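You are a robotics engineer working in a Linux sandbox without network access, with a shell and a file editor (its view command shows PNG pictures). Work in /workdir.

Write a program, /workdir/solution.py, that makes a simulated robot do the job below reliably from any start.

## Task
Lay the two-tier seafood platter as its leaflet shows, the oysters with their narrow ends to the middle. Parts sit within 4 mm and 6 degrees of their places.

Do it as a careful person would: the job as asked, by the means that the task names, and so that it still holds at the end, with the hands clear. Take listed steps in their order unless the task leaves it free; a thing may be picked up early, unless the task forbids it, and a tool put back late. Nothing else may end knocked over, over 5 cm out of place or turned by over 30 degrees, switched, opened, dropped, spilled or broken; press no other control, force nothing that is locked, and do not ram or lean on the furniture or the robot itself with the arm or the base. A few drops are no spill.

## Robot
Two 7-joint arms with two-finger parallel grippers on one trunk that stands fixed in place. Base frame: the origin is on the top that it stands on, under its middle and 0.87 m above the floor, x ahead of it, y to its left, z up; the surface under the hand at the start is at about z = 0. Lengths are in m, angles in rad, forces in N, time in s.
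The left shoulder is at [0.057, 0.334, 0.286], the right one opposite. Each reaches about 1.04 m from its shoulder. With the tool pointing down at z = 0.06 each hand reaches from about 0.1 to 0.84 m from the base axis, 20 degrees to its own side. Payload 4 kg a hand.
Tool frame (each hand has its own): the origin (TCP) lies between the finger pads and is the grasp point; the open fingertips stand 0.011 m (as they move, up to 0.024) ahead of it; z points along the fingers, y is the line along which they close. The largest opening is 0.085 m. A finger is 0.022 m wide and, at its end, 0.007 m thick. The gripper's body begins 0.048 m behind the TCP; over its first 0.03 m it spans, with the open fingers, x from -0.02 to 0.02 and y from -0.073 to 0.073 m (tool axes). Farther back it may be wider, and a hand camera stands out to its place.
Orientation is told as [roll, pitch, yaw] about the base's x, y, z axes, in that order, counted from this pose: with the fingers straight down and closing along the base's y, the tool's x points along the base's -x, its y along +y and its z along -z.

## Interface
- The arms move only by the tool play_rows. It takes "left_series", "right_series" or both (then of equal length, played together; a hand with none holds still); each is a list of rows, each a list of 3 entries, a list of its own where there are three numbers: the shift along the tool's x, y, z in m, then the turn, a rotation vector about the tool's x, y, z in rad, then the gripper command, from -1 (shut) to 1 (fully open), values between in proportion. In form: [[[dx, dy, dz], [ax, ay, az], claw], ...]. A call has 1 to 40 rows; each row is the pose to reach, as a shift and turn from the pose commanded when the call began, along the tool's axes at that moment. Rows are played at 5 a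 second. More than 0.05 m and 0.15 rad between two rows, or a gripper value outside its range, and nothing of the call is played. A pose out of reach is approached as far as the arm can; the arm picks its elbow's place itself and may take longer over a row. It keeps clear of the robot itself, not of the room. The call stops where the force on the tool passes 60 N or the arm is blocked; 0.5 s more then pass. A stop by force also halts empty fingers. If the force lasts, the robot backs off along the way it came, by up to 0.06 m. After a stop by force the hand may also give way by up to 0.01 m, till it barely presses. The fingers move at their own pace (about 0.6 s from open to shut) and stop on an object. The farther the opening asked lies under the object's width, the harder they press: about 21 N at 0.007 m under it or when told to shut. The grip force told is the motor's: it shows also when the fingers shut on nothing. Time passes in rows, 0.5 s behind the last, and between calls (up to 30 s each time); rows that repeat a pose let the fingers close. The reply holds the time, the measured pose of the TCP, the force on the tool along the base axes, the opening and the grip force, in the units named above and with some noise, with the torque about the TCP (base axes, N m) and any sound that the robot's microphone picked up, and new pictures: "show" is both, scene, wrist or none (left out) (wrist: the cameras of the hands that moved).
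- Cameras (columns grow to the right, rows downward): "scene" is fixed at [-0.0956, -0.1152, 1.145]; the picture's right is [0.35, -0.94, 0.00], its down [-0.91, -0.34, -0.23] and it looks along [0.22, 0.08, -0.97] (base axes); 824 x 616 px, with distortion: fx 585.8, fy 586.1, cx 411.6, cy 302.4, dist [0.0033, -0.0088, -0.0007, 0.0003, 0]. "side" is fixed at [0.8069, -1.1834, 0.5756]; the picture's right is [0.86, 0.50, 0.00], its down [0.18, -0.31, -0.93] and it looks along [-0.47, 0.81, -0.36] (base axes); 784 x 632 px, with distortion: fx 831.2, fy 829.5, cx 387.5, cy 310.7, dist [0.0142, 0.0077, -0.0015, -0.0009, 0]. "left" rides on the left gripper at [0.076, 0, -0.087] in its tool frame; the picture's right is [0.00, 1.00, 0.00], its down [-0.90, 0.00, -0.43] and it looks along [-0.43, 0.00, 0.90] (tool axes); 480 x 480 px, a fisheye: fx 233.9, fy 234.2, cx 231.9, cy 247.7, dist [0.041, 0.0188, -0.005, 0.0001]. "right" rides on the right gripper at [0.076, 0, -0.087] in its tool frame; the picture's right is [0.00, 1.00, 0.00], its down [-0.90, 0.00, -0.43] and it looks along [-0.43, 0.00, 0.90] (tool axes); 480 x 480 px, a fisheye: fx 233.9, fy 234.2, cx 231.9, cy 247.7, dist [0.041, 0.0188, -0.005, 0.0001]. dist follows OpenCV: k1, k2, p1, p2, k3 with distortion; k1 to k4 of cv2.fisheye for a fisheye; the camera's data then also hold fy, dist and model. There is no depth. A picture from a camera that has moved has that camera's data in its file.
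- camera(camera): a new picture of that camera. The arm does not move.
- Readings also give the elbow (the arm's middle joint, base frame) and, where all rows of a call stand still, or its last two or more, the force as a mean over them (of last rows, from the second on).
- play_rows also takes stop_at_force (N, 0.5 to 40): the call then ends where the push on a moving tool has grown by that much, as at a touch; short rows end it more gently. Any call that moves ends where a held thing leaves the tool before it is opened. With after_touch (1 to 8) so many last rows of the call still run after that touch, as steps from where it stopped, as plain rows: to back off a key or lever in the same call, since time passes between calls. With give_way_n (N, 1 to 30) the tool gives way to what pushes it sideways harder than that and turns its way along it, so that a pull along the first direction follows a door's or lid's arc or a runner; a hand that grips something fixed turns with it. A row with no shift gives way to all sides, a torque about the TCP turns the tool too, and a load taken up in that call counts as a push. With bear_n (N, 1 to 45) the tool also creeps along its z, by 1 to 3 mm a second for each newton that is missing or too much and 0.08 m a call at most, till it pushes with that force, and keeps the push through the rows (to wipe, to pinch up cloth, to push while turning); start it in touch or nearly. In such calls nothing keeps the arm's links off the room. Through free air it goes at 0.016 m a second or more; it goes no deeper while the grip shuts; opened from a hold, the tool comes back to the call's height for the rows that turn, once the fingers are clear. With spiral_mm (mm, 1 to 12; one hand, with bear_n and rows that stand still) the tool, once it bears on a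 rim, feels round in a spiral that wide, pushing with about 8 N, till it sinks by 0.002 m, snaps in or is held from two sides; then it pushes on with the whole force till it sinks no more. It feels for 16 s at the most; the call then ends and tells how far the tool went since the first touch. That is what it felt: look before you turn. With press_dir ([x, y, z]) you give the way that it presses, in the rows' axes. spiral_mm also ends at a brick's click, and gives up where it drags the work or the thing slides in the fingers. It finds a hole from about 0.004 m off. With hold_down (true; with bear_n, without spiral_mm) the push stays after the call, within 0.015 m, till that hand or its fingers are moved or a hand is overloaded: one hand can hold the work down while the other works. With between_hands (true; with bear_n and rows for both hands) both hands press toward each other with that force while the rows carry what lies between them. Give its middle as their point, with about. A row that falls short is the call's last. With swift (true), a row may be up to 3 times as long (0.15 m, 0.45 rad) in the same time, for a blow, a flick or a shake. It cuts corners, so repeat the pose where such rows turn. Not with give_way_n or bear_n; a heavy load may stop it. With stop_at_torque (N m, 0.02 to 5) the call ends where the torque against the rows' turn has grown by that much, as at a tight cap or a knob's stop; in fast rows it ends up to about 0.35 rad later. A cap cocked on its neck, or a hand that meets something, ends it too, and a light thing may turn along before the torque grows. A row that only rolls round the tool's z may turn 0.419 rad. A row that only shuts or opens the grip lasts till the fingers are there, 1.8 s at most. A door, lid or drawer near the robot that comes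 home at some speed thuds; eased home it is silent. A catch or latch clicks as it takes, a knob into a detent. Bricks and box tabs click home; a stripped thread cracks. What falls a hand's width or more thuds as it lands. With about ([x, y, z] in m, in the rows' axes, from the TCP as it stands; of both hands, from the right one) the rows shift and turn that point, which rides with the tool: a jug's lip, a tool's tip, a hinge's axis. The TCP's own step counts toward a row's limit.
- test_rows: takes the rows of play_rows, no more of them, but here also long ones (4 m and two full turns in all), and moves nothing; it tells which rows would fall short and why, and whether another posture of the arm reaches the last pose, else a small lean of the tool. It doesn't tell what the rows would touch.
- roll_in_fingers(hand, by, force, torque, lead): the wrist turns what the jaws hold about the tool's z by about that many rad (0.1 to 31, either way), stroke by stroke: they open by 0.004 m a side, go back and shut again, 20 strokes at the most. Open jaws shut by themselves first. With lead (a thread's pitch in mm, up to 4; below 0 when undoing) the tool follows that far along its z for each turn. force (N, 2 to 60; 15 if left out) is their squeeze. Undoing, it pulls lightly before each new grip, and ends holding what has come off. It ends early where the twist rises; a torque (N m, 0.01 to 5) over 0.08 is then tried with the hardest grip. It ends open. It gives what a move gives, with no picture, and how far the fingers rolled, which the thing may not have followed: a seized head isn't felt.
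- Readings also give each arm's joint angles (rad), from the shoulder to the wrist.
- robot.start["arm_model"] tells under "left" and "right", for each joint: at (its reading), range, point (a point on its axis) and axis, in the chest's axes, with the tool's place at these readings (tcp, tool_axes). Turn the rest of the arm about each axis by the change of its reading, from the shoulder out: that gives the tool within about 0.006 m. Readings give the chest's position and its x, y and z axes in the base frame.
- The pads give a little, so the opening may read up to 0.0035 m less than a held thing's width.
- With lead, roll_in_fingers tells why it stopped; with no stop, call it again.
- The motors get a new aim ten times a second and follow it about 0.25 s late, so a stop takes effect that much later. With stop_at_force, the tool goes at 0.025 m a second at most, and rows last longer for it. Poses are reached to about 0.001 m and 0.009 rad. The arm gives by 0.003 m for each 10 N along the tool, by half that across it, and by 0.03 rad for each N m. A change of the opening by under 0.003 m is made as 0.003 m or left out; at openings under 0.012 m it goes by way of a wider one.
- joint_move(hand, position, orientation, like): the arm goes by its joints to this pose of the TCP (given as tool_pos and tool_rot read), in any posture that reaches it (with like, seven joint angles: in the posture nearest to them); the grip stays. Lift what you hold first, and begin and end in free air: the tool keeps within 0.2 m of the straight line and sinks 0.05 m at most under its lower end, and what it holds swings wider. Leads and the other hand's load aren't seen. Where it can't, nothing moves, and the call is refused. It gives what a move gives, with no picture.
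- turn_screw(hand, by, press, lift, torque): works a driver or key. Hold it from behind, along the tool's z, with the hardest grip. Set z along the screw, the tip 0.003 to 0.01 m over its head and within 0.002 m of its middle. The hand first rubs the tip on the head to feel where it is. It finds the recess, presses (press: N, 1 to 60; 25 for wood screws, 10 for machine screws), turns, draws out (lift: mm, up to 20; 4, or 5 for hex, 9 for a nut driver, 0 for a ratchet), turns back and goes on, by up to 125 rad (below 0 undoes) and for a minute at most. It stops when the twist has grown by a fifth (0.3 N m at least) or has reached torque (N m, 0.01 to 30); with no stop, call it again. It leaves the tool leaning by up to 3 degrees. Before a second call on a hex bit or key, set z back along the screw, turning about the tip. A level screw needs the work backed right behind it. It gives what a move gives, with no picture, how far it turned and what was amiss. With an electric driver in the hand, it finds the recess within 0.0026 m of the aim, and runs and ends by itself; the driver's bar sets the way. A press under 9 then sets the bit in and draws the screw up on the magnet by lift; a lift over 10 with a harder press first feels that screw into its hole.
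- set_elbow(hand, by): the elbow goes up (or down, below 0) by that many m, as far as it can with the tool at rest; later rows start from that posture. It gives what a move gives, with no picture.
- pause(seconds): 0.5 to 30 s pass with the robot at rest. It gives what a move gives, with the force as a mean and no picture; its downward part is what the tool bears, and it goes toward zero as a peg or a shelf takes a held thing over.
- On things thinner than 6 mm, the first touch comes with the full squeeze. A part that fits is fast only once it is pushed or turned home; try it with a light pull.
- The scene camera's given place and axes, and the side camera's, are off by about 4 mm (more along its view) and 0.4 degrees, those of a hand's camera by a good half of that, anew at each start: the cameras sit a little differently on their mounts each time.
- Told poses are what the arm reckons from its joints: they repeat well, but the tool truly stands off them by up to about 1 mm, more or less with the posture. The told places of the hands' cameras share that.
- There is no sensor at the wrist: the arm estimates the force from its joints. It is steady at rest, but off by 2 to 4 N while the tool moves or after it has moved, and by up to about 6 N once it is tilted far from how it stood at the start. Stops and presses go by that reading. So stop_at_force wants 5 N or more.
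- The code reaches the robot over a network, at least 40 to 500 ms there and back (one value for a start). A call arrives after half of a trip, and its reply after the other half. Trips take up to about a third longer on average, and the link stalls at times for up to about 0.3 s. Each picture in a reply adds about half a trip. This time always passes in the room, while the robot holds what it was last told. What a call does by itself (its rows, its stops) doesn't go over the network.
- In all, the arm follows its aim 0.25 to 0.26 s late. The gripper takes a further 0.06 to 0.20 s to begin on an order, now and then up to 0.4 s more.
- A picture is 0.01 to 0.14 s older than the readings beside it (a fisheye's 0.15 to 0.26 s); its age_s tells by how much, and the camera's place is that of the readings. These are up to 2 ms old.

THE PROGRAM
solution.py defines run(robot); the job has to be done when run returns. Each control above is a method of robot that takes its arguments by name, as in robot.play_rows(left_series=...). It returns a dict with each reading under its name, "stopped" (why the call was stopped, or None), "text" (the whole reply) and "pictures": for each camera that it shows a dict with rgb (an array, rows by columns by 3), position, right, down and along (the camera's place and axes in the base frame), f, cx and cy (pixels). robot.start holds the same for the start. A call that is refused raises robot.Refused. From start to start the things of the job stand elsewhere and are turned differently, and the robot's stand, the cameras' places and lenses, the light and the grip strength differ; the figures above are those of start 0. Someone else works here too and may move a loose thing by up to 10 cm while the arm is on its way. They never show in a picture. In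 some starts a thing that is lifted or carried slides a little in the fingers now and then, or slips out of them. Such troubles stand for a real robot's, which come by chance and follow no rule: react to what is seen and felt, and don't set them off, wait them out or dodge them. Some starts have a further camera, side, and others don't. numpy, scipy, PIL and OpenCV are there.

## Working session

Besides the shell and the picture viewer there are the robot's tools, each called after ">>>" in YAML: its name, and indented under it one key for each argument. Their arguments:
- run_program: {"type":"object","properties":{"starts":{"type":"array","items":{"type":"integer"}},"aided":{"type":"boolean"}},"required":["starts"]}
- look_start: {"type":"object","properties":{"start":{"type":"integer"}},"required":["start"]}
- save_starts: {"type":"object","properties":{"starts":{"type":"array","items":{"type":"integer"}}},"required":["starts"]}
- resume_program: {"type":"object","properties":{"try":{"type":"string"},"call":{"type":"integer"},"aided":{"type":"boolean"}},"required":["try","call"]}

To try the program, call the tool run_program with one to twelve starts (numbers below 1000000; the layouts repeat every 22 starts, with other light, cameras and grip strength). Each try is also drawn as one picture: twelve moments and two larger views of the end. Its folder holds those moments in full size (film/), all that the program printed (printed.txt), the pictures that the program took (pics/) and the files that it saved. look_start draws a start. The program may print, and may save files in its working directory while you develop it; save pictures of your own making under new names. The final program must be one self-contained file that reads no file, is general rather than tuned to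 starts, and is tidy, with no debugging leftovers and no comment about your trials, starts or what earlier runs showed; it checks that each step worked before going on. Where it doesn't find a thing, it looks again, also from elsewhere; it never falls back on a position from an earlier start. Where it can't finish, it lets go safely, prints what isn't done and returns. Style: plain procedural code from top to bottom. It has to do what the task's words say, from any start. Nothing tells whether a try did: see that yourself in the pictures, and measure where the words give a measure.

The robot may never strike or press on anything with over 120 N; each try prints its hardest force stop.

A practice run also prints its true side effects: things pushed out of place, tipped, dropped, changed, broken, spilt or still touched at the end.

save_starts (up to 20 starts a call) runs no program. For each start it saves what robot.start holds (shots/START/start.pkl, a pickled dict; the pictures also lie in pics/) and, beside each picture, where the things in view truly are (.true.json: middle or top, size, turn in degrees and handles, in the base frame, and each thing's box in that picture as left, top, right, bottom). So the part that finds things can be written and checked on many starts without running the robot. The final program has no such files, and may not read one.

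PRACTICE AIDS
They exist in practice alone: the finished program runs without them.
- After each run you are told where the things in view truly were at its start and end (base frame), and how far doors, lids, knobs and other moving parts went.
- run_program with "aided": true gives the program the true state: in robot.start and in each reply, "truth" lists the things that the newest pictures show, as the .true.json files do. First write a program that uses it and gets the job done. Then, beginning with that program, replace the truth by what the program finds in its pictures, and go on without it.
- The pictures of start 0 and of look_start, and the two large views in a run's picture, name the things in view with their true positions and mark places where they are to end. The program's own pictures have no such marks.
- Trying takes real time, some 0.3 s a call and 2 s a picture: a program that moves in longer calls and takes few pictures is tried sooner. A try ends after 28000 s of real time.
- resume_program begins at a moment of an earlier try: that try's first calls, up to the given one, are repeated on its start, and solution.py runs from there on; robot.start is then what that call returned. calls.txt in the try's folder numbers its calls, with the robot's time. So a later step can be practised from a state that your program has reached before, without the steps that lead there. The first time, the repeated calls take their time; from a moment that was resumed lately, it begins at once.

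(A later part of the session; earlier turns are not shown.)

View /workdir/tmp/m0.png

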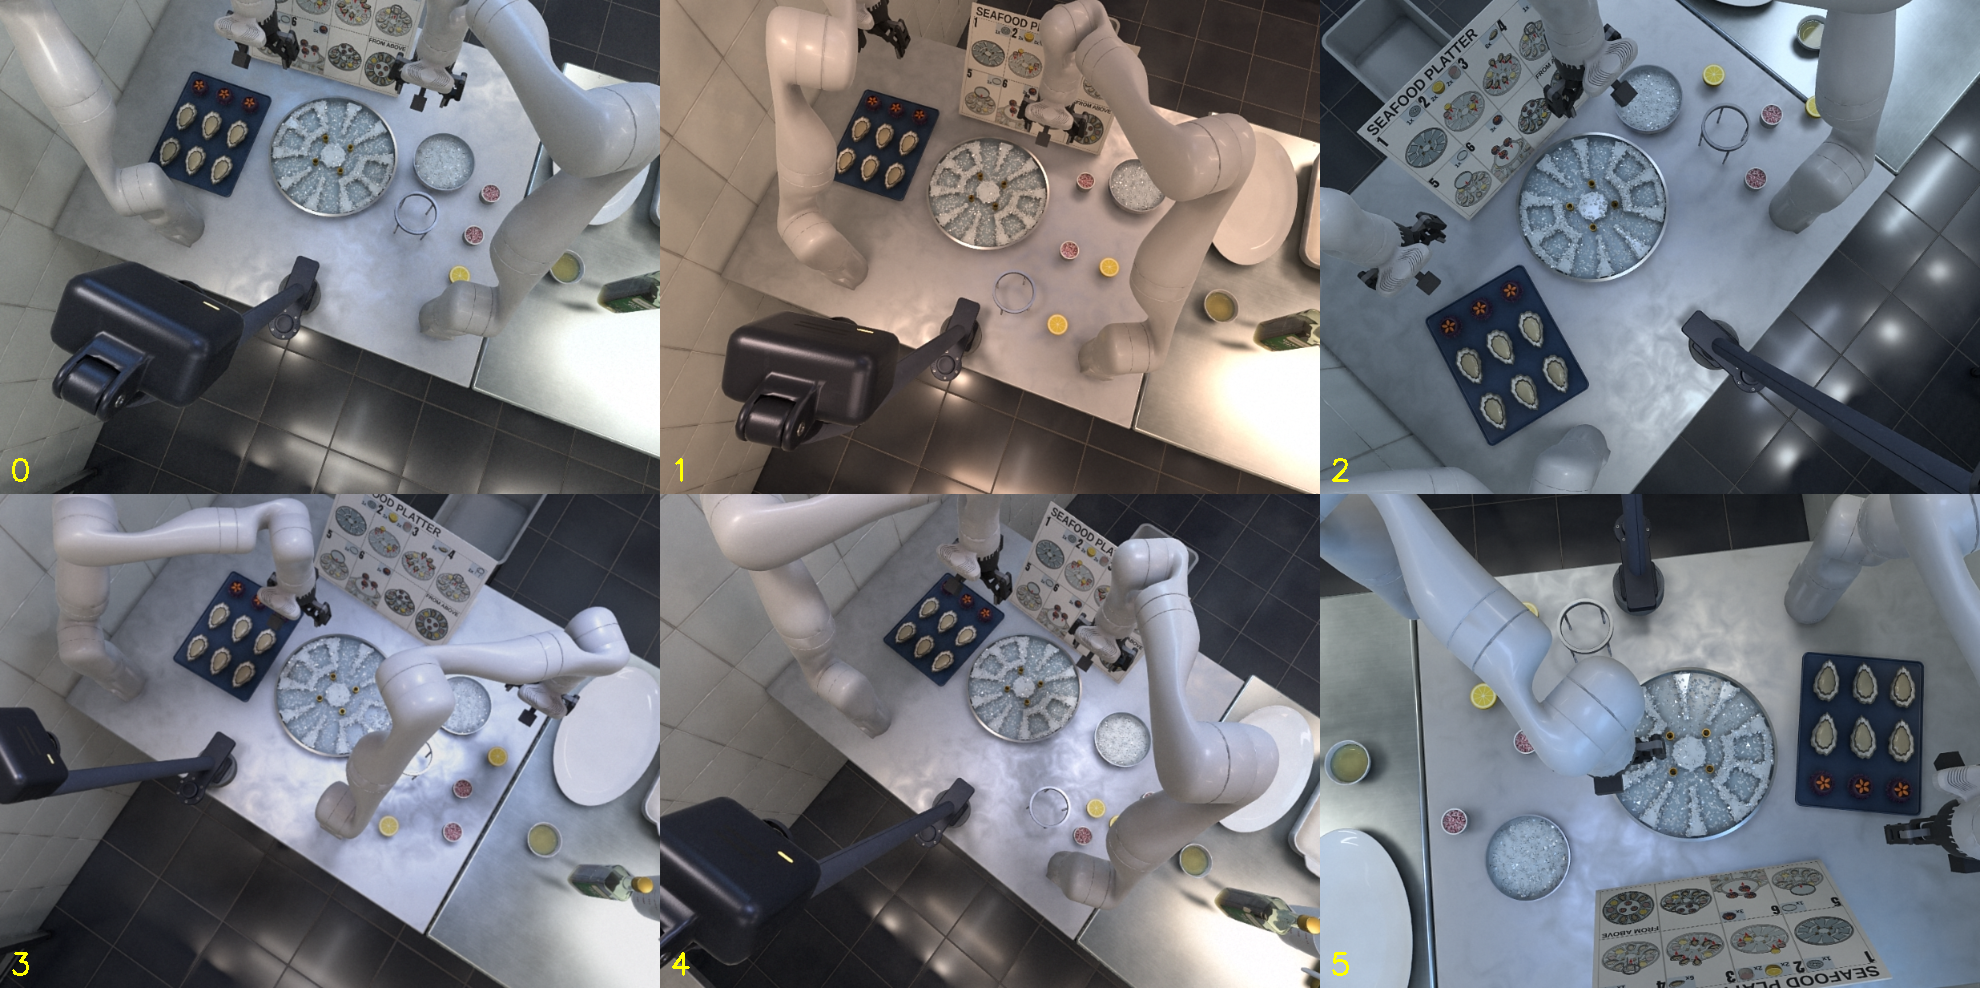

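```bash
cd /workdir; python3 - <<'E'
import cv2, numpy as np, pickle
s=pickle.load(open('shots/2/start.pkl','rb'))
im=s['pictures']['scene']['rgb'][:,:,::-1]
M=cv2.getRotationMatrix2D((180,130),-42,4); M[:,2]+=(700-180,500-130)
cv2.imwrite('tmp/a.png',cv2.warpAffine(im,M,(1400,1000),flags=cv2.INTER_CUBIC))
E
```

```text
(no output)
```

View /workdir/tmp/a.png

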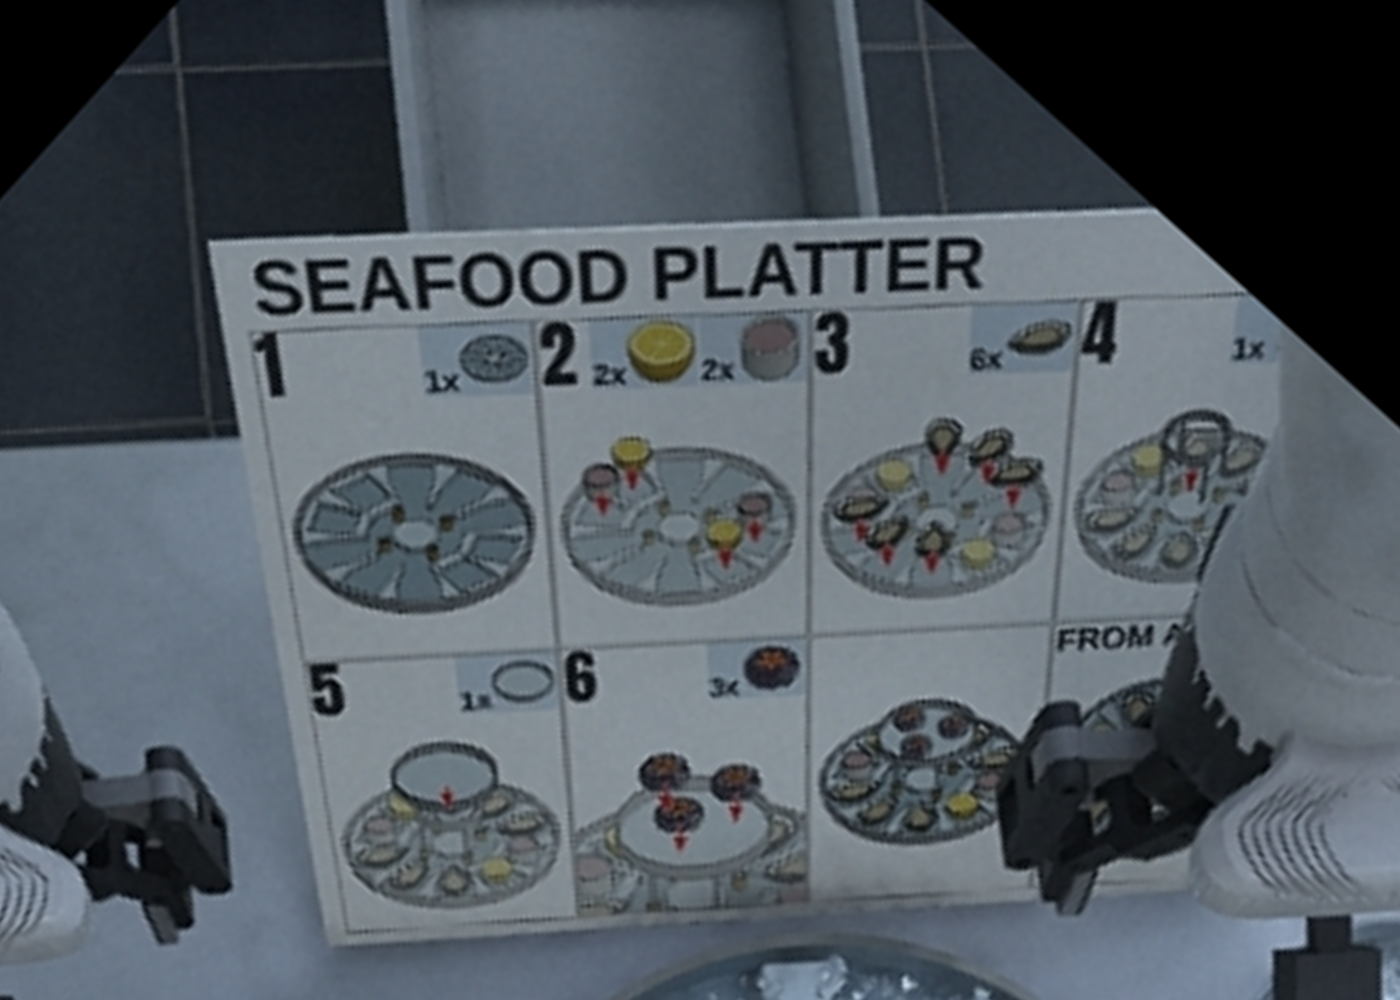

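>>> look_start:
  start: 10

```text
t: 0.0
left_tool_pos: [0.4554, 0.296, 0.2944]
left_tool_rot: [0.0, -0.002, 0.0]
left_wrist_force: [0.0, 0.0, 0.0]
left_torque: [0.0, 0.0, 0.0]
left_opening: 0.0852
left_gripper_force: 0.1
left_joint angles: [-0.45, 0.304, -0.709, 1.62, 0.204, 1.292, 2.85]
left_elbow: [0.1671, 0.3889, 0.6892]
right_tool_pos: [0.3751, -0.035, 0.3042]
right_tool_rot: [0.0, 0.0, 0.0]
right_wrist_force: [0.0, 0.0, 0.0]
right_torque: [0.0, 0.0, 0.0]
right_opening: 0.0852
right_gripper_force: 0.1
right_joint angles: [0.661, 0.309, -0.12, 1.501, 0.038, 1.335, 2.354]
right_elbow: [0.164, -0.256, 0.6868]
chest position: [0.0001, -0.0001, 0.2859]
chest axes: [[1.0, 0.0004, 0.0], [-0.0004, 1.0, 0.0], [0.0, 0.0, 1.0]]
pictures: runs/003_start10/pics/000_scene.png, runs/003_start10/pics/000_right.png, runs/003_start10/pics/000_left.png, runs/003_start10/pics/000_side.png
```

View /workdir/runs/003_start10/pics/000_scene.png

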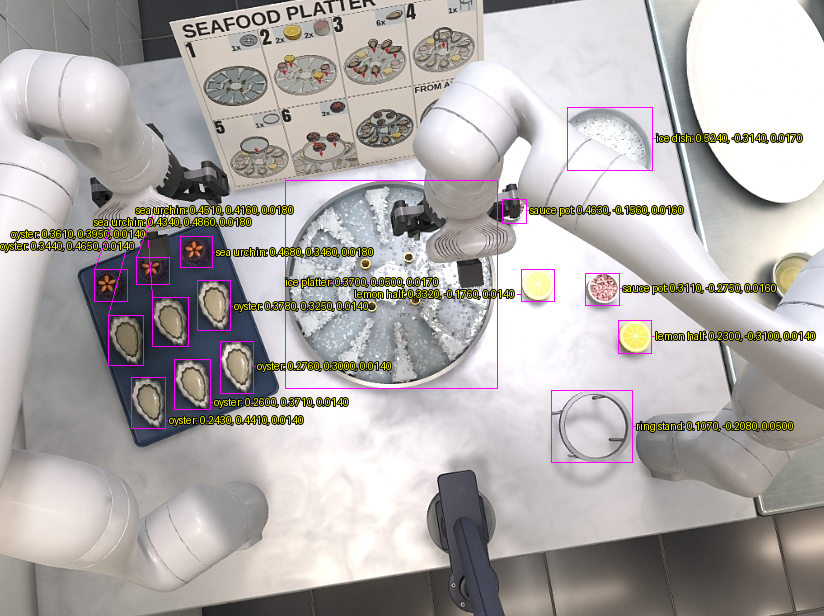

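View /workdir/tmp/m6.png

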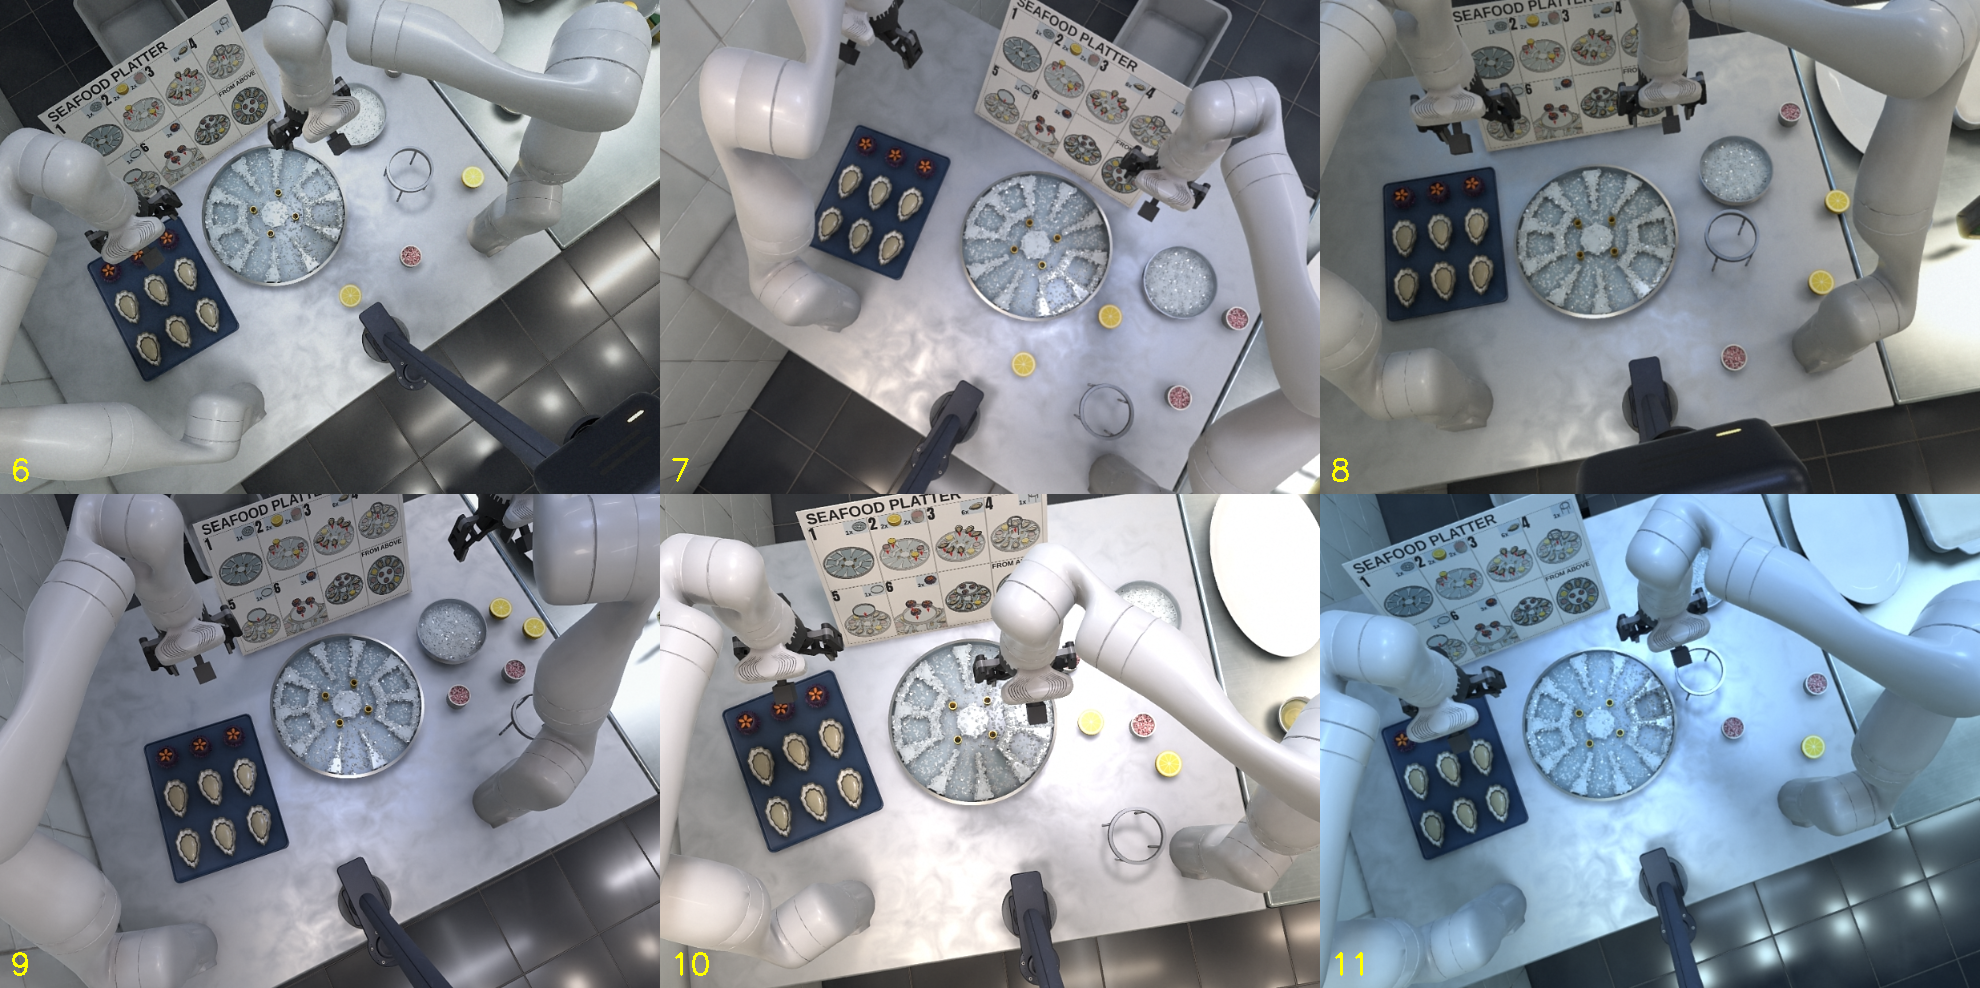

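```bash
cd /workdir; mkdir -p dev; cat > dev/base.py <<'E'
import numpy as np, cv2, pickle
from scipy.spatial.transform import Rotation as Rot
DOWN = np.diag([-1.0, 1.0, -1.0])
def Rz(a): return Rot.from_euler('z', a).as_matrix()
def Ry(a): return Rot.from_euler('y', a).as_matrix()
def Rx(a): return Rot.from_euler('x', a).as_matrix()
def cam_axes(p): return np.array([p['right'], p['down'], p['along']], float)
def project(p, X):
    X = np.asarray(X, float)
    c = (X - np.asarray(p['position'])) @ cam_axes(p).T
    k = p['dist']
    if p['model'] == 'fisheye':
        r = np.hypot(c[..., 0], c[..., 1]) + 1e-12
        t = np.arctan2(r, c[..., 2]); t2 = t * t
        s = t * (1 + t2 * (k[0] + t2 * (k[1] + t2 * (k[2] + t2 * k[3])))) / r
        x, y = c[..., 0] * s, c[..., 1] * s
    else:
        a, b = c[..., 0] / c[..., 2], c[..., 1] / c[..., 2]
        r2 = a * a + b * b
        s = 1 + r2 * (k[0] + r2 * (k[1] + r2 * k[4]))
        x = a * s + 2 * k[2] * a * b + k[3] * (r2 + 2 * a * a)
        y = b * s + k[2] * (r2 + 2 * b * b) + 2 * k[3] * a * b
    return np.stack([p['f'] * x + p['cx'], p['fy'] * y + p['cy']], -1)
def rays(p, uv):
    uv = np.asarray(uv, float).reshape(-1, 1, 2)
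    K = np.array([[p['f'], 0, p['cx']], [0, p['fy'], p['cy']], [0, 0, 1]])
    if p['model'] == 'fisheye': n = cv2.fisheye.undistortPoints(uv, K, np.asarray(p['dist'], float))
    else: n = cv2.undistortPoints(uv, K, np.asarray(p['dist'], float))
    d = np.c_[n.reshape(-1, 2), np.ones(len(uv))] @ cam_axes(p)
    return d / np.linalg.norm(d, axis=1, keepdims=True)
def on_plane(p, uv, z):
    d = rays(p, uv); o = np.asarray(p['position'])
    return o + d * ((z - o[2]) / d[:, 2:3])
def tri(obs):
    A = np.zeros((3, 3)); b = np.zeros(3)
    for p, uv in obs:
        d = rays(p, uv)[0]; M = np.eye(3) - np.outer(d, d); A += M; b += M @ np.asarray(p['position'])
    return np.linalg.solve(A, b)
def ortho(p, c, half, z, res, img=None):
    """up = +x, left = +y"""
    n = int(round(2 * half / res)); t = (np.arange(n) - (n - 1) / 2) * res
    X = np.stack(np.broadcast_arrays(c[0] - t[:, None], c[1] - t[None, :], z), -1)
    uv = project(p, X).astype(np.float32)
    return cv2.remap(p['rgb'] if img is None else img, uv[..., 0], uv[..., 1], cv2.INTER_CUBIC)
E
cat > dev/mot.py <<'E'
S = {}
def pose(hand):
    r = S['r']
    return np.array(r[hand + '_tool_pos']), Rot.from_euler('xyz', r[hand + '_tool_rot']).as_matrix() @ DOWN
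def move(hand, p, R, grip=None, step=0.04, turn=0.14, hold=0, **kw):
    robot = S['robot']
    if grip is not None: S[hand] = grip
    g = S.get(hand, 1.0)
    p0, R0 = pose(hand)
    d = R0.T @ (np.asarray(p) - p0); w = Rot.from_matrix(R0.T @ R).as_rotvec()
    n = int(max(1, np.ceil(np.linalg.norm(d) / step), np.ceil(np.linalg.norm(w) / turn)))
    n = min(n, 40 - hold)
    rows = [[(d * min(i, n) / n).tolist(), (w * min(i, n) / n).tolist(), g] for i in range(1, n + 1 + hold)]
    S['r'] = robot.play_rows(**{hand + '_series': rows}, **kw)
    p1, R1 = pose(hand)
    print(hand, 'move', np.round(p, 4), 'err', np.round((p1 - p) * 1000, 1), np.round(Rot.from_matrix(R.T @ R1).as_rotvec(), 3), S['r']['stopped'], 'F', S['r'][hand + '_wrist_force'], 'op', S['r'][hand + '_opening'], S['r'][hand + '_gripper_force'], 'q', S['r'][hand + '_joint angles'], 't', S['r']['t'])
    return S['r']
SHOTS = []
def shot(cam, tag=''):
    r = S['robot'].camera(camera=cam)
    p = dict(r['pictures'][cam]); p['tag'] = tag; p['cam'] = cam; p['truth'] = r.get('truth')
    p['read'] = {k: v for k, v in S['r'].items() if k not in ('pictures', 'text', 'truth')}
    SHOTS.append(p); pickle.dump(SHOTS, open('shots.pkl', 'wb'))
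    return p
CAM = np.array([0.076, 0, -0.087])
def cam_to(hand, c, R, **kw): return move(hand, np.asarray(c) - R @ CAM, R, **kw)
E
python3 - <<'E'
import sys; sys.path.insert(0,'/workdir/dev')
from base import *
s=pickle.load(open('/workdir/shots/9/start.pkl','rb'))
P=s['pictures']
cv2.imwrite('/workdir/tmp/a.png',np.hstack([P['scene']['rgb'],P['side']['rgb'][:616]])[:,:,::-1])
E
```

```text
(no output)
```

View /workdir/tmp/a.png

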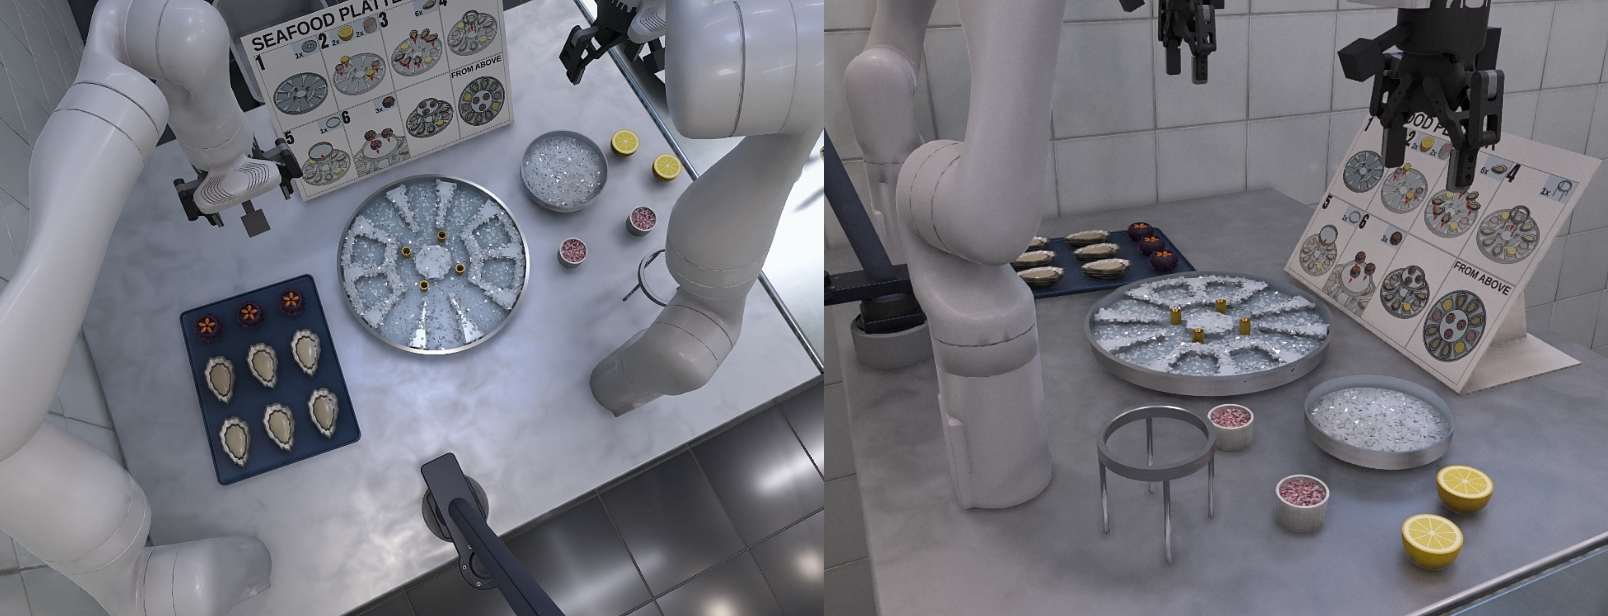

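```bash
cd /workdir; python3 - <<'E'
import sys; sys.path.insert(0,'/workdir/dev')
from base import *
s=pickle.load(open('/workdir/shots/9/start.pkl','rb'))
P=s['pictures']; a,b=P['scene'],P['side']
BL=tri([(a,(305,203)),(b,(461,269))]);BR=tri([(a,(513,123)),(b,(634,393))])
c1=tri([(a,(300,92)),(b,(540,170))]);c4=tri([(a,(472,33)),(b,(683,235))]);c8=tri([(a,(481,100)),(b,(630,325))])
print(BL,BR,c1,c4,c8,np.linalg.norm(BL-BR))
n=np.cross(BR-BL,c4-BR);n/=np.linalg.norm(n);print(n,np.degrees(np.arccos(n[2])))
def hit(p,uv):
    d=rays(p,uv)[0];o=p['position'];return o+d*((BR-o)@n)/(d@n)
print(hit(a,(238,30)),hit(b,(776,160)))
E
```

```text
[0.58829982 0.01081185 0.0076787 ] [ 0.57675512 -0.40317902  0.00412096] [ 0.68521308 -0.04774676  0.17168477] [ 0.67295346 -0.34969704  0.16741612] [ 0.61210956 -0.34762579  0.0613729 ] 0.4141670827003579
[-0.86425709  0.01978125  0.50266131] 59.82377261773483
[0.74344906 0.00849303 0.27452776] [ 0.72887945 -0.41123245  0.2659948 ]
```

```bash
cd /workdir; cat > dev/ex1.py <<'E'
def run(robot):
    S['robot'] = robot; S['r'] = robot.start
    n = np.array([-0.864, 0.02, 0.503])
    BL = np.array([0.588, 0.011, 0.006]); BR = np.array([0.577, -0.403, 0.004]); up = np.array([0.503, -0.012, 0.864])
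    move('left', [0.35, 0.45, 0.33], DOWN)
    c8 = np.array([0.612, -0.348, 0.061])
    R = Ry(np.radians(-35)) @ DOWN
    cam_to('right', c8 + 0.25 * n, R); shot('right', 'leaf25')
    cam_to('right', c8 + 0.145 * n, R); shot('right', 'leaf14')
    R = Ry(np.radians(-60)) @ DOWN
    cam_to('right', c8 + 0.145 * n, R)
    cam_to('right', c8 + 0.115 * n, R); shot('right', 'leaf8')
    u = (BL - BR) / np.linalg.norm(BL - BR)
    for k in (1, 2, 3):
        cam_to('right', c8 + 0.115 * n + u * 0.1 * k + up * 0.005, R); shot('right', 'leaf%d' % (8 - k))
    for k in (3, 2, 1, 0):
        cam_to('right', c8 + 0.115 * n + u * 0.1 * k + up * 0.13, R); shot('right', 'leaf%d' % (4 - k))
    move('right', [0.42, -0.3, 0.28], DOWN)
    R = Ry(np.radians(25)) @ DOWN
    for h in (0.32, 0.24, 0.19):
        cam_to('right', [0.377, -0.143, h], R); shot('right', 'plat')
    for dx, dy in ((0.1, 0), (0.05, 0.1), (-0.07, 0.05), (-0.07, -0.05), (0.05, -0.1)):
        cam_to('right', [0.377 + dx, -0.143 + dy, 0.18], R); shot('right', 'platn')
    cam_to('right', [0.435, -0.43, 0.18], R); shot('right', 'dish')
    move('right', [0.4, -0.6, 0.33], DOWN)
    shot('scene'); shot('side')
E
cat dev/base.py dev/mot.py dev/ex1.py > solution.py
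```

```text
(no output)
```

>>> run_program:
  starts: [9]
  aided: true

```text
start 9: the program ran to its end; ended at 42 s after 44 calls; force stops 0; side effects: none; picture: runs/004_start9/film.png
truly, at the start (base frame, m): ice platter middle [0.377, -0.143, 0.017], turned -89.0 degrees; ring stand middle [0.171, -0.461, 0.05], turned -148.0 degrees; ice dish middle [0.435, -0.43, 0.017], turned -90.0 degrees; sauce pot middle [0.291, -0.368, 0.016], turned 69.0 degrees; oyster middle [0.235, 0.268, 0.014], turned -7.0 degrees; oyster middle [0.227, 0.197, 0.014], turned -2.0 degrees; oyster middle [0.218, 0.125, 0.014], turned -12.0 degrees; lemon half middle [0.363, -0.602, 0.014], turned 178.0 degrees; sauce pot middle [0.293, -0.508, 0.016], turned 12.0 degrees; oyster middle [0.338, 0.256, 0.014], turned -7.0 degrees; oyster middle [0.33, 0.185, 0.014], turned -2.0 degrees; oyster middle [0.322, 0.113, 0.014], turned -12.0 degrees; lemon half middle [0.438, -0.558, 0.014], turned 152.0 degrees; sea urchin middle [0.43, 0.246, 0.018], turned -97.0 degrees; sea urchin middle [0.422, 0.174, 0.018], turned -97.0 degrees; sea urchin middle [0.414, 0.103, 0.018], turned -97.0 degrees
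truly, at the end (base frame, m): ice platter middle [0.377, -0.143, 0.017], turned -89.0 degrees; ring stand middle [0.171, -0.461, 0.05], turned -148.0 degrees; ice dish middle [0.435, -0.43, 0.017], turned -90.0 degrees; sauce pot middle [0.291, -0.368, 0.016], turned 69.0 degrees; oyster middle [0.235, 0.268, 0.014], turned -7.0 degrees; oyster middle [0.227, 0.197, 0.014], turned -2.0 degrees; oyster middle [0.218, 0.125, 0.014], turned -12.0 degrees; lemon half middle [0.363, -0.602, 0.014], turned 178.0 degrees; sauce pot middle [0.293, -0.508, 0.016], turned 12.0 degrees; oyster middle [0.338, 0.256, 0.014], turned -7.0 degrees; oyster middle [0.33, 0.185, 0.014], turned -2.0 degrees; oyster middle [0.322, 0.113, 0.014], turned -12.0 degrees; lemon half middle [0.438, -0.558, 0.014], turned 152.0 degrees; sea urchin middle [0.43, 0.246, 0.018], turned -97.0 degrees; sea urchin middle [0.422, 0.174, 0.018], turned -97.0 degrees; sea urchin middle [0.414, 0.103, 0.018], turned -97.0 degrees
16.3
right move [ 0.6967 -0.1473  0.2544] err [ 0.1 -0.2 -0.4] [-0.    -0.002  0.001] None F [0.9, 1.2, -0.4] op 0.0851 0.1 q [1.192, 0.794, 1.164, 1.951, -2.431, 0.333, -1.388] t 17.7
right move [ 0.694  -0.2473  0.254 ] err [ 0.1  0.8 -0.7] [ 0.002 -0.002  0.001] None F [3.0, 1.0, -0.6] op 0.0851 0.0 q [1.016, 0.761, 1.218, 2.07, -2.388, 0.583, -1.274] t 19.8
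right move [ 0.6914 -0.3473  0.2535] err [ 0.4 -0.5 -0.2] [-0.006  0.005 -0.001] None F [1.7, -0.1, -1.6] op 0.0851 0.0 q [0.74, 0.723, 1.199, 2.1, -2.269, 0.798, -1.185] t 21.2
right move [ 0.42 -0.3   0.28] err [ 0.1  0.8 -0.1] [ 0.007 -0.007  0.005] None F [2.2, -0.2, 0.0] op 0.0851 0.0 q [1.173, 0.541, 1.653, 1.808, -0.546, 1.4, -2.557] t 24.4
right move [ 0.4091 -0.143   0.209 ] err [-0.2 -0.4  1.8] [-0.001  0.005 -0.008] None F [2.9, -1.0, -0.2] op 0.0851 0.0 q [1.007, 0.885, 1.272, 1.478, -0.719, 1.826, -2.829] t 26.8
right move [ 0.4091 -0.143   0.129 ] err [-0.1 -0.3 -0.8] [-0.007  0.004  0.   ] None F [1.7, 0.9, 1.9] op 0.0851 0.1 q [0.995, 1.004, 1.218, 1.583, -0.819, 1.681, -2.766] t 28.3
right move [ 0.4091 -0.143   0.079 ] err [-0.5  0.3  0.4] [ 0.004 -0.003  0.003] None F [1.8, 1.2, 0.3] op 0.0851 0.0 q [0.988, 1.075, 1.171, 1.62, -0.878, 1.592, -2.745] t 29.5
right move [ 0.5091 -0.143   0.069 ] err [ 0.4 -0.1 -0.4] [ 0.001  0.007 -0.002] None F [-0.4, -0.4, 1.5] op 0.0851 0.0 q [0.768, 1.204, 1.122, 1.201, -0.93, 1.747, -2.862] t 30.9
right move [ 0.4591 -0.043   0.069 ] err [-0.1  0.2  0.5] [ 0.005 -0.005  0.   ] None F [1.7, -1.1, 1.9] op 0.0851 0.0 q [0.97, 1.182, 1.112, 1.248, -0.984, 1.726, -3.035] t 32.2
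right move [ 0.3391 -0.093   0.069 ] err [-0.   1.1 -0.9] [-0.002 -0.005 -0.   ] None F [2.0, -2.0, 1.5] op 0.0851 0.1 q [1.189, 1.047, 1.173, 1.784, -0.937, 1.527, -2.805] t 34.5
right move [ 0.3391 -0.193   0.069 ] err [-0.6 -0.9 -0.4] [-0.011  0.002 -0.002] None F [2.2, 0.6, 0.4] op 0.0851 0.0 q [1.028, 1.018, 1.206, 1.932, -0.855, 1.442, -2.538] t 35.9
right move [ 0.4591 -0.243   0.069 ] err [ 0.7  0.4 -0.8] [0.002 0.009 0.002] None F [0.7, -1.1, 0.3] op 0.0851 0.0 q [0.738, 1.122, 1.147, 1.524, -0.822, 1.587, -2.59] t 37.4
right move [ 0.4671 -0.43    0.069 ] err [-0.1 -0.6  1.2] [ 0.003 -0.005  0.002] None F [2.3, -0.4, -0.2] op 0.0851 0.1 q [0.393, 1.14, 1.182, 1.499, -0.742, 1.517, -2.267] t 39.1
right move [ 0.4  -0.6   0.33] err [-0.8  0.7  0.2] [ 0.004 -0.004 -0.002] None F [0.2, 1.2, -1.6] op 0.0851 0.0 q [0.162, 0.557, 1.422, 1.466, -0.553, 1.576, -1.913] t 41.6
```

```bash
cd /workdir; ls runs/004_start9 runs/004_start9/pics | head -30; head -20 runs/004_start9/calls.txt | cut -c1-200; python3 - <<'E'
import sys; sys.path.insert(0,'/workdir/dev')
from base import *
S=pickle.load(open('runs/004_start9/shots.pkl','rb'))
print([p['tag'] for p in S]); print(S[0]['truth'])
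n = np.array([-0.864, 0.02, 0.503])
BL = np.array([0.588, 0.011, 0.006]); BR = np.array([0.577, -0.403, 0.004]); up = np.array([0.503, -0.012, 0.864]);u = (BL - BR) / np.linalg.norm(BL - BR)
c8 = np.array([0.612, -0.348, 0.061])
ims={}
for p in S:
    if p['tag'] in ['leaf%d'%i for i in range(1,9)]:
        i=int(p['tag'][4:]); c=c8+u*0.1*((8-i)%4)+up*(0.13 if i<5 else 0.005)
        t=(np.arange(480)-240)*0.00023; s=(np.arange(600)-300)*0.00023
        X=c-t[None,:,None]*u-s[:,None,None]*up
        uv=project(p,X).astype(np.float32)
        ims[i]=cv2.remap(p['rgb'],uv[...,0],uv[...,1],cv2.INTER_CUBIC)
cv2.imwrite('tmp/a.png',np.vstack([np.hstack([ims[i] for i in (1,2,3,4)]),np.hstack([ims[i] for i in (5,6,7,8)])])[:,:,::-1])
E
```

```text
runs/004_start9:
calls.txt
film
film.png
pics
printed.txt
shots.pkl
solution.py

runs/004_start9/pics:
000_left.json
000_left.png
000_right.json
000_right.png
000_scene.json
000_scene.png
000_side.json
000_side.png
004_right.json
004_right.png
006_right.json
006_right.png
009_right.json
009_right.png
012_right.json
012_right.png
014_right.json
014_right.png
016_right.json
016_right.png
1 3.1 s play_rows
2 6.1 s play_rows
3 6.2 s camera
4 7.9 s play_rows
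5 8.0 s camera
6 9.7 s play_rows
7 10.6 s play_rows
8 10.7 s camera
9 11.9 s play_rows
10 12.0 s camera
11 13.3 s play_rows
12 13.5 s camera
13 14.8 s play_rows
14 14.9 s camera
15 16.3 s play_rows
16 16.4 s camera
17 17.7 s play_rows
18 17.8 s camera
19 19.8 s play_rows
20 19.9 s camera
['leaf25', 'leaf14', 'leaf8', 'leaf7', 'leaf6', 'leaf5', 'leaf1', 'leaf2', 'leaf3', 'leaf4', 'plat', 'plat', 'plat', 'platn', 'platn', 'platn', 'platn', 'platn', 'dish', '', '']
[{'name': 'ice platter', 'centre': [0.377, -0.143, 0.017], 'size': [0.322, 0.322, 0.034], 'yaw': -89.0, 'tilt': 0, 'foot_top_z': [0.0, 0.034]}, {'name': 'ring stand', 'centre': [0.171, -0.461, 0.05], 'size': [0.102, 0.102, 0.1], 'yaw': -148.0, 'tilt': 0, 'foot_top_z': [0.0, 0.1]}, {'name': 'ice dish', 'centre': [0.435, -0.43, 0.017], 'size': [0.156, 0.156, 0.034], 'yaw': -90.0, 'tilt': 0, 'foot_top_z': [0.0, 0.034]}, {'name': 'sauce pot', 'centre': [0.291, -0.368, 0.016], 'size': [0.048, 0.048, 0.031], 'yaw': 69.0, 'tilt': 0, 'foot_top_z': [0.0, 0.031]}, {'name': 'oyster', 'centre': [0.235, 0.268, 0.014], 'size': [0.079, 0.048, 0.02], 'yaw': -7.0, 'tilt': 0, 'foot_top_z': [0.004, 0.024]}, {'name': 'oyster', 'centre': [0.227, 0.197, 0.014], 'size': [0.079, 0.048, 0.02], 'yaw': -2.0, 'tilt': 0, 'foot_top_z': [0.004, 0.024]}, {'name': 'oyster', 'centre': [0.218, 0.125, 0.014], 'size': [0.079, 0.048, 0.02], 'yaw': -12.0, 'tilt': 0, 'foot_top_z': [0.004, 0.024]}, {'name': 'lemon half', 'centre': [0.363, -0.602, 0.014], 'size': [0.05, 0.05, 0.028], 'yaw': 178.0, 'tilt': 0, 'foot_top_z': [0.0, 0.028]}, {'name': 'sauce pot', 'centre': [0.293, -0.508, 0.016], 'size': [0.048, 0.048, 0.031], 'yaw': 12.0, 'tilt': 0, 'foot_top_z': [0.0, 0.031]}, {'name': 'oyster', 'centre': [0.338, 0.256, 0.014], 'size': [0.079, 0.048, 0.02],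 'yaw': -7.0, 'tilt': 0, 'foot_top_z': [0.004, 0.024]}, {'name': 'oyster', 'centre': [0.33, 0.185, 0.014], 'size': [0.079, 0.048, 0.02], 'yaw': -2.0, 'tilt': 0, 'foot_top_z': [0.004, 0.024]}, {'name': 'oyster', 'centre': [0.322, 0.113, 0.014], 'size': [0.079, 0.048, 0.02], 'yaw': -12.0, 'tilt': 0, 'foot_top_z': [0.004, 0.024]}, {'name': 'lemon half', 'centre': [0.438, -0.558, 0.014], 'size': [0.05, 0.05, 0.028], 'yaw': 152.0, 'tilt': 0, 'foot_top_z': [0.0, 0.028]}, {'name': 'sea urchin', 'centre': [0.43, 0.246, 0.018], 'size': [0.048, 0.048, 0.027], 'yaw': -97.0, 'tilt': 0, 'foot_top_z': [0.004, 0.031]}, {'name': 'sea urchin', 'centre': [0.422, 0.174, 0.018], 'size': [0.048, 0.048, 0.027], 'yaw': -97.0, 'tilt': 0, 'foot_top_z': [0.004, 0.031]}, {'name': 'sea urchin', 'centre': [0.414, 0.103, 0.018], 'size': [0.048, 0.048, 0.027], 'yaw': -97.0, 'tilt': 0, 'foot_top_z': [0.004, 0.031]}]
```

View /workdir/tmp/a.png

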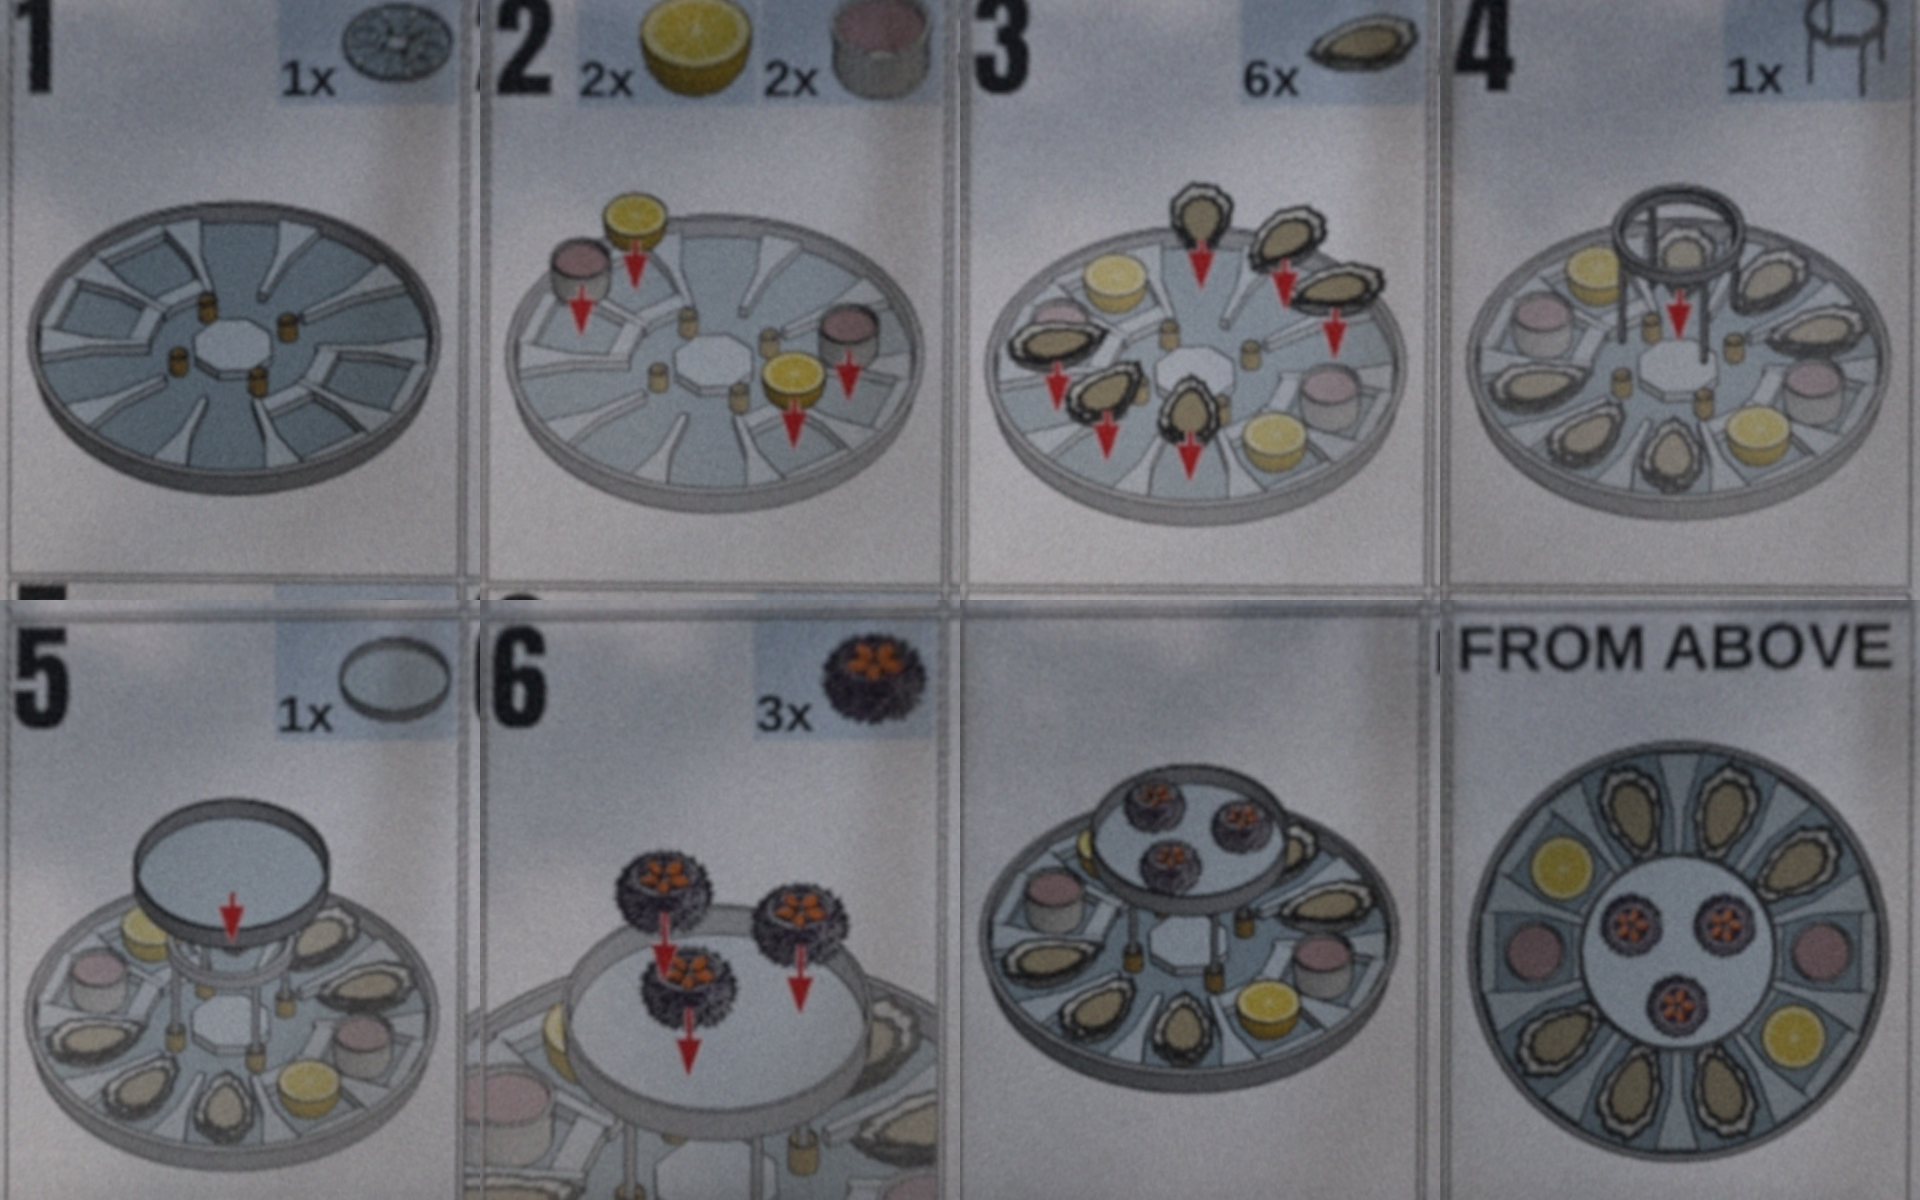

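```bash
cd /workdir; python3 - <<'E'
import sys; sys.path.insert(0,'/workdir/dev')
from base import *
S=pickle.load(open('runs/004_start9/shots.pkl','rb'))
a=ortho(S[11],[0.377,-0.143],0.175,0.02,0.00036)
b=np.vstack([S[12]['rgb'],S[18]['rgb']])
cv2.imwrite('tmp/a.png',np.hstack([a[:960],b])[:,:,::-1])
E
```

```text
(no output)
```

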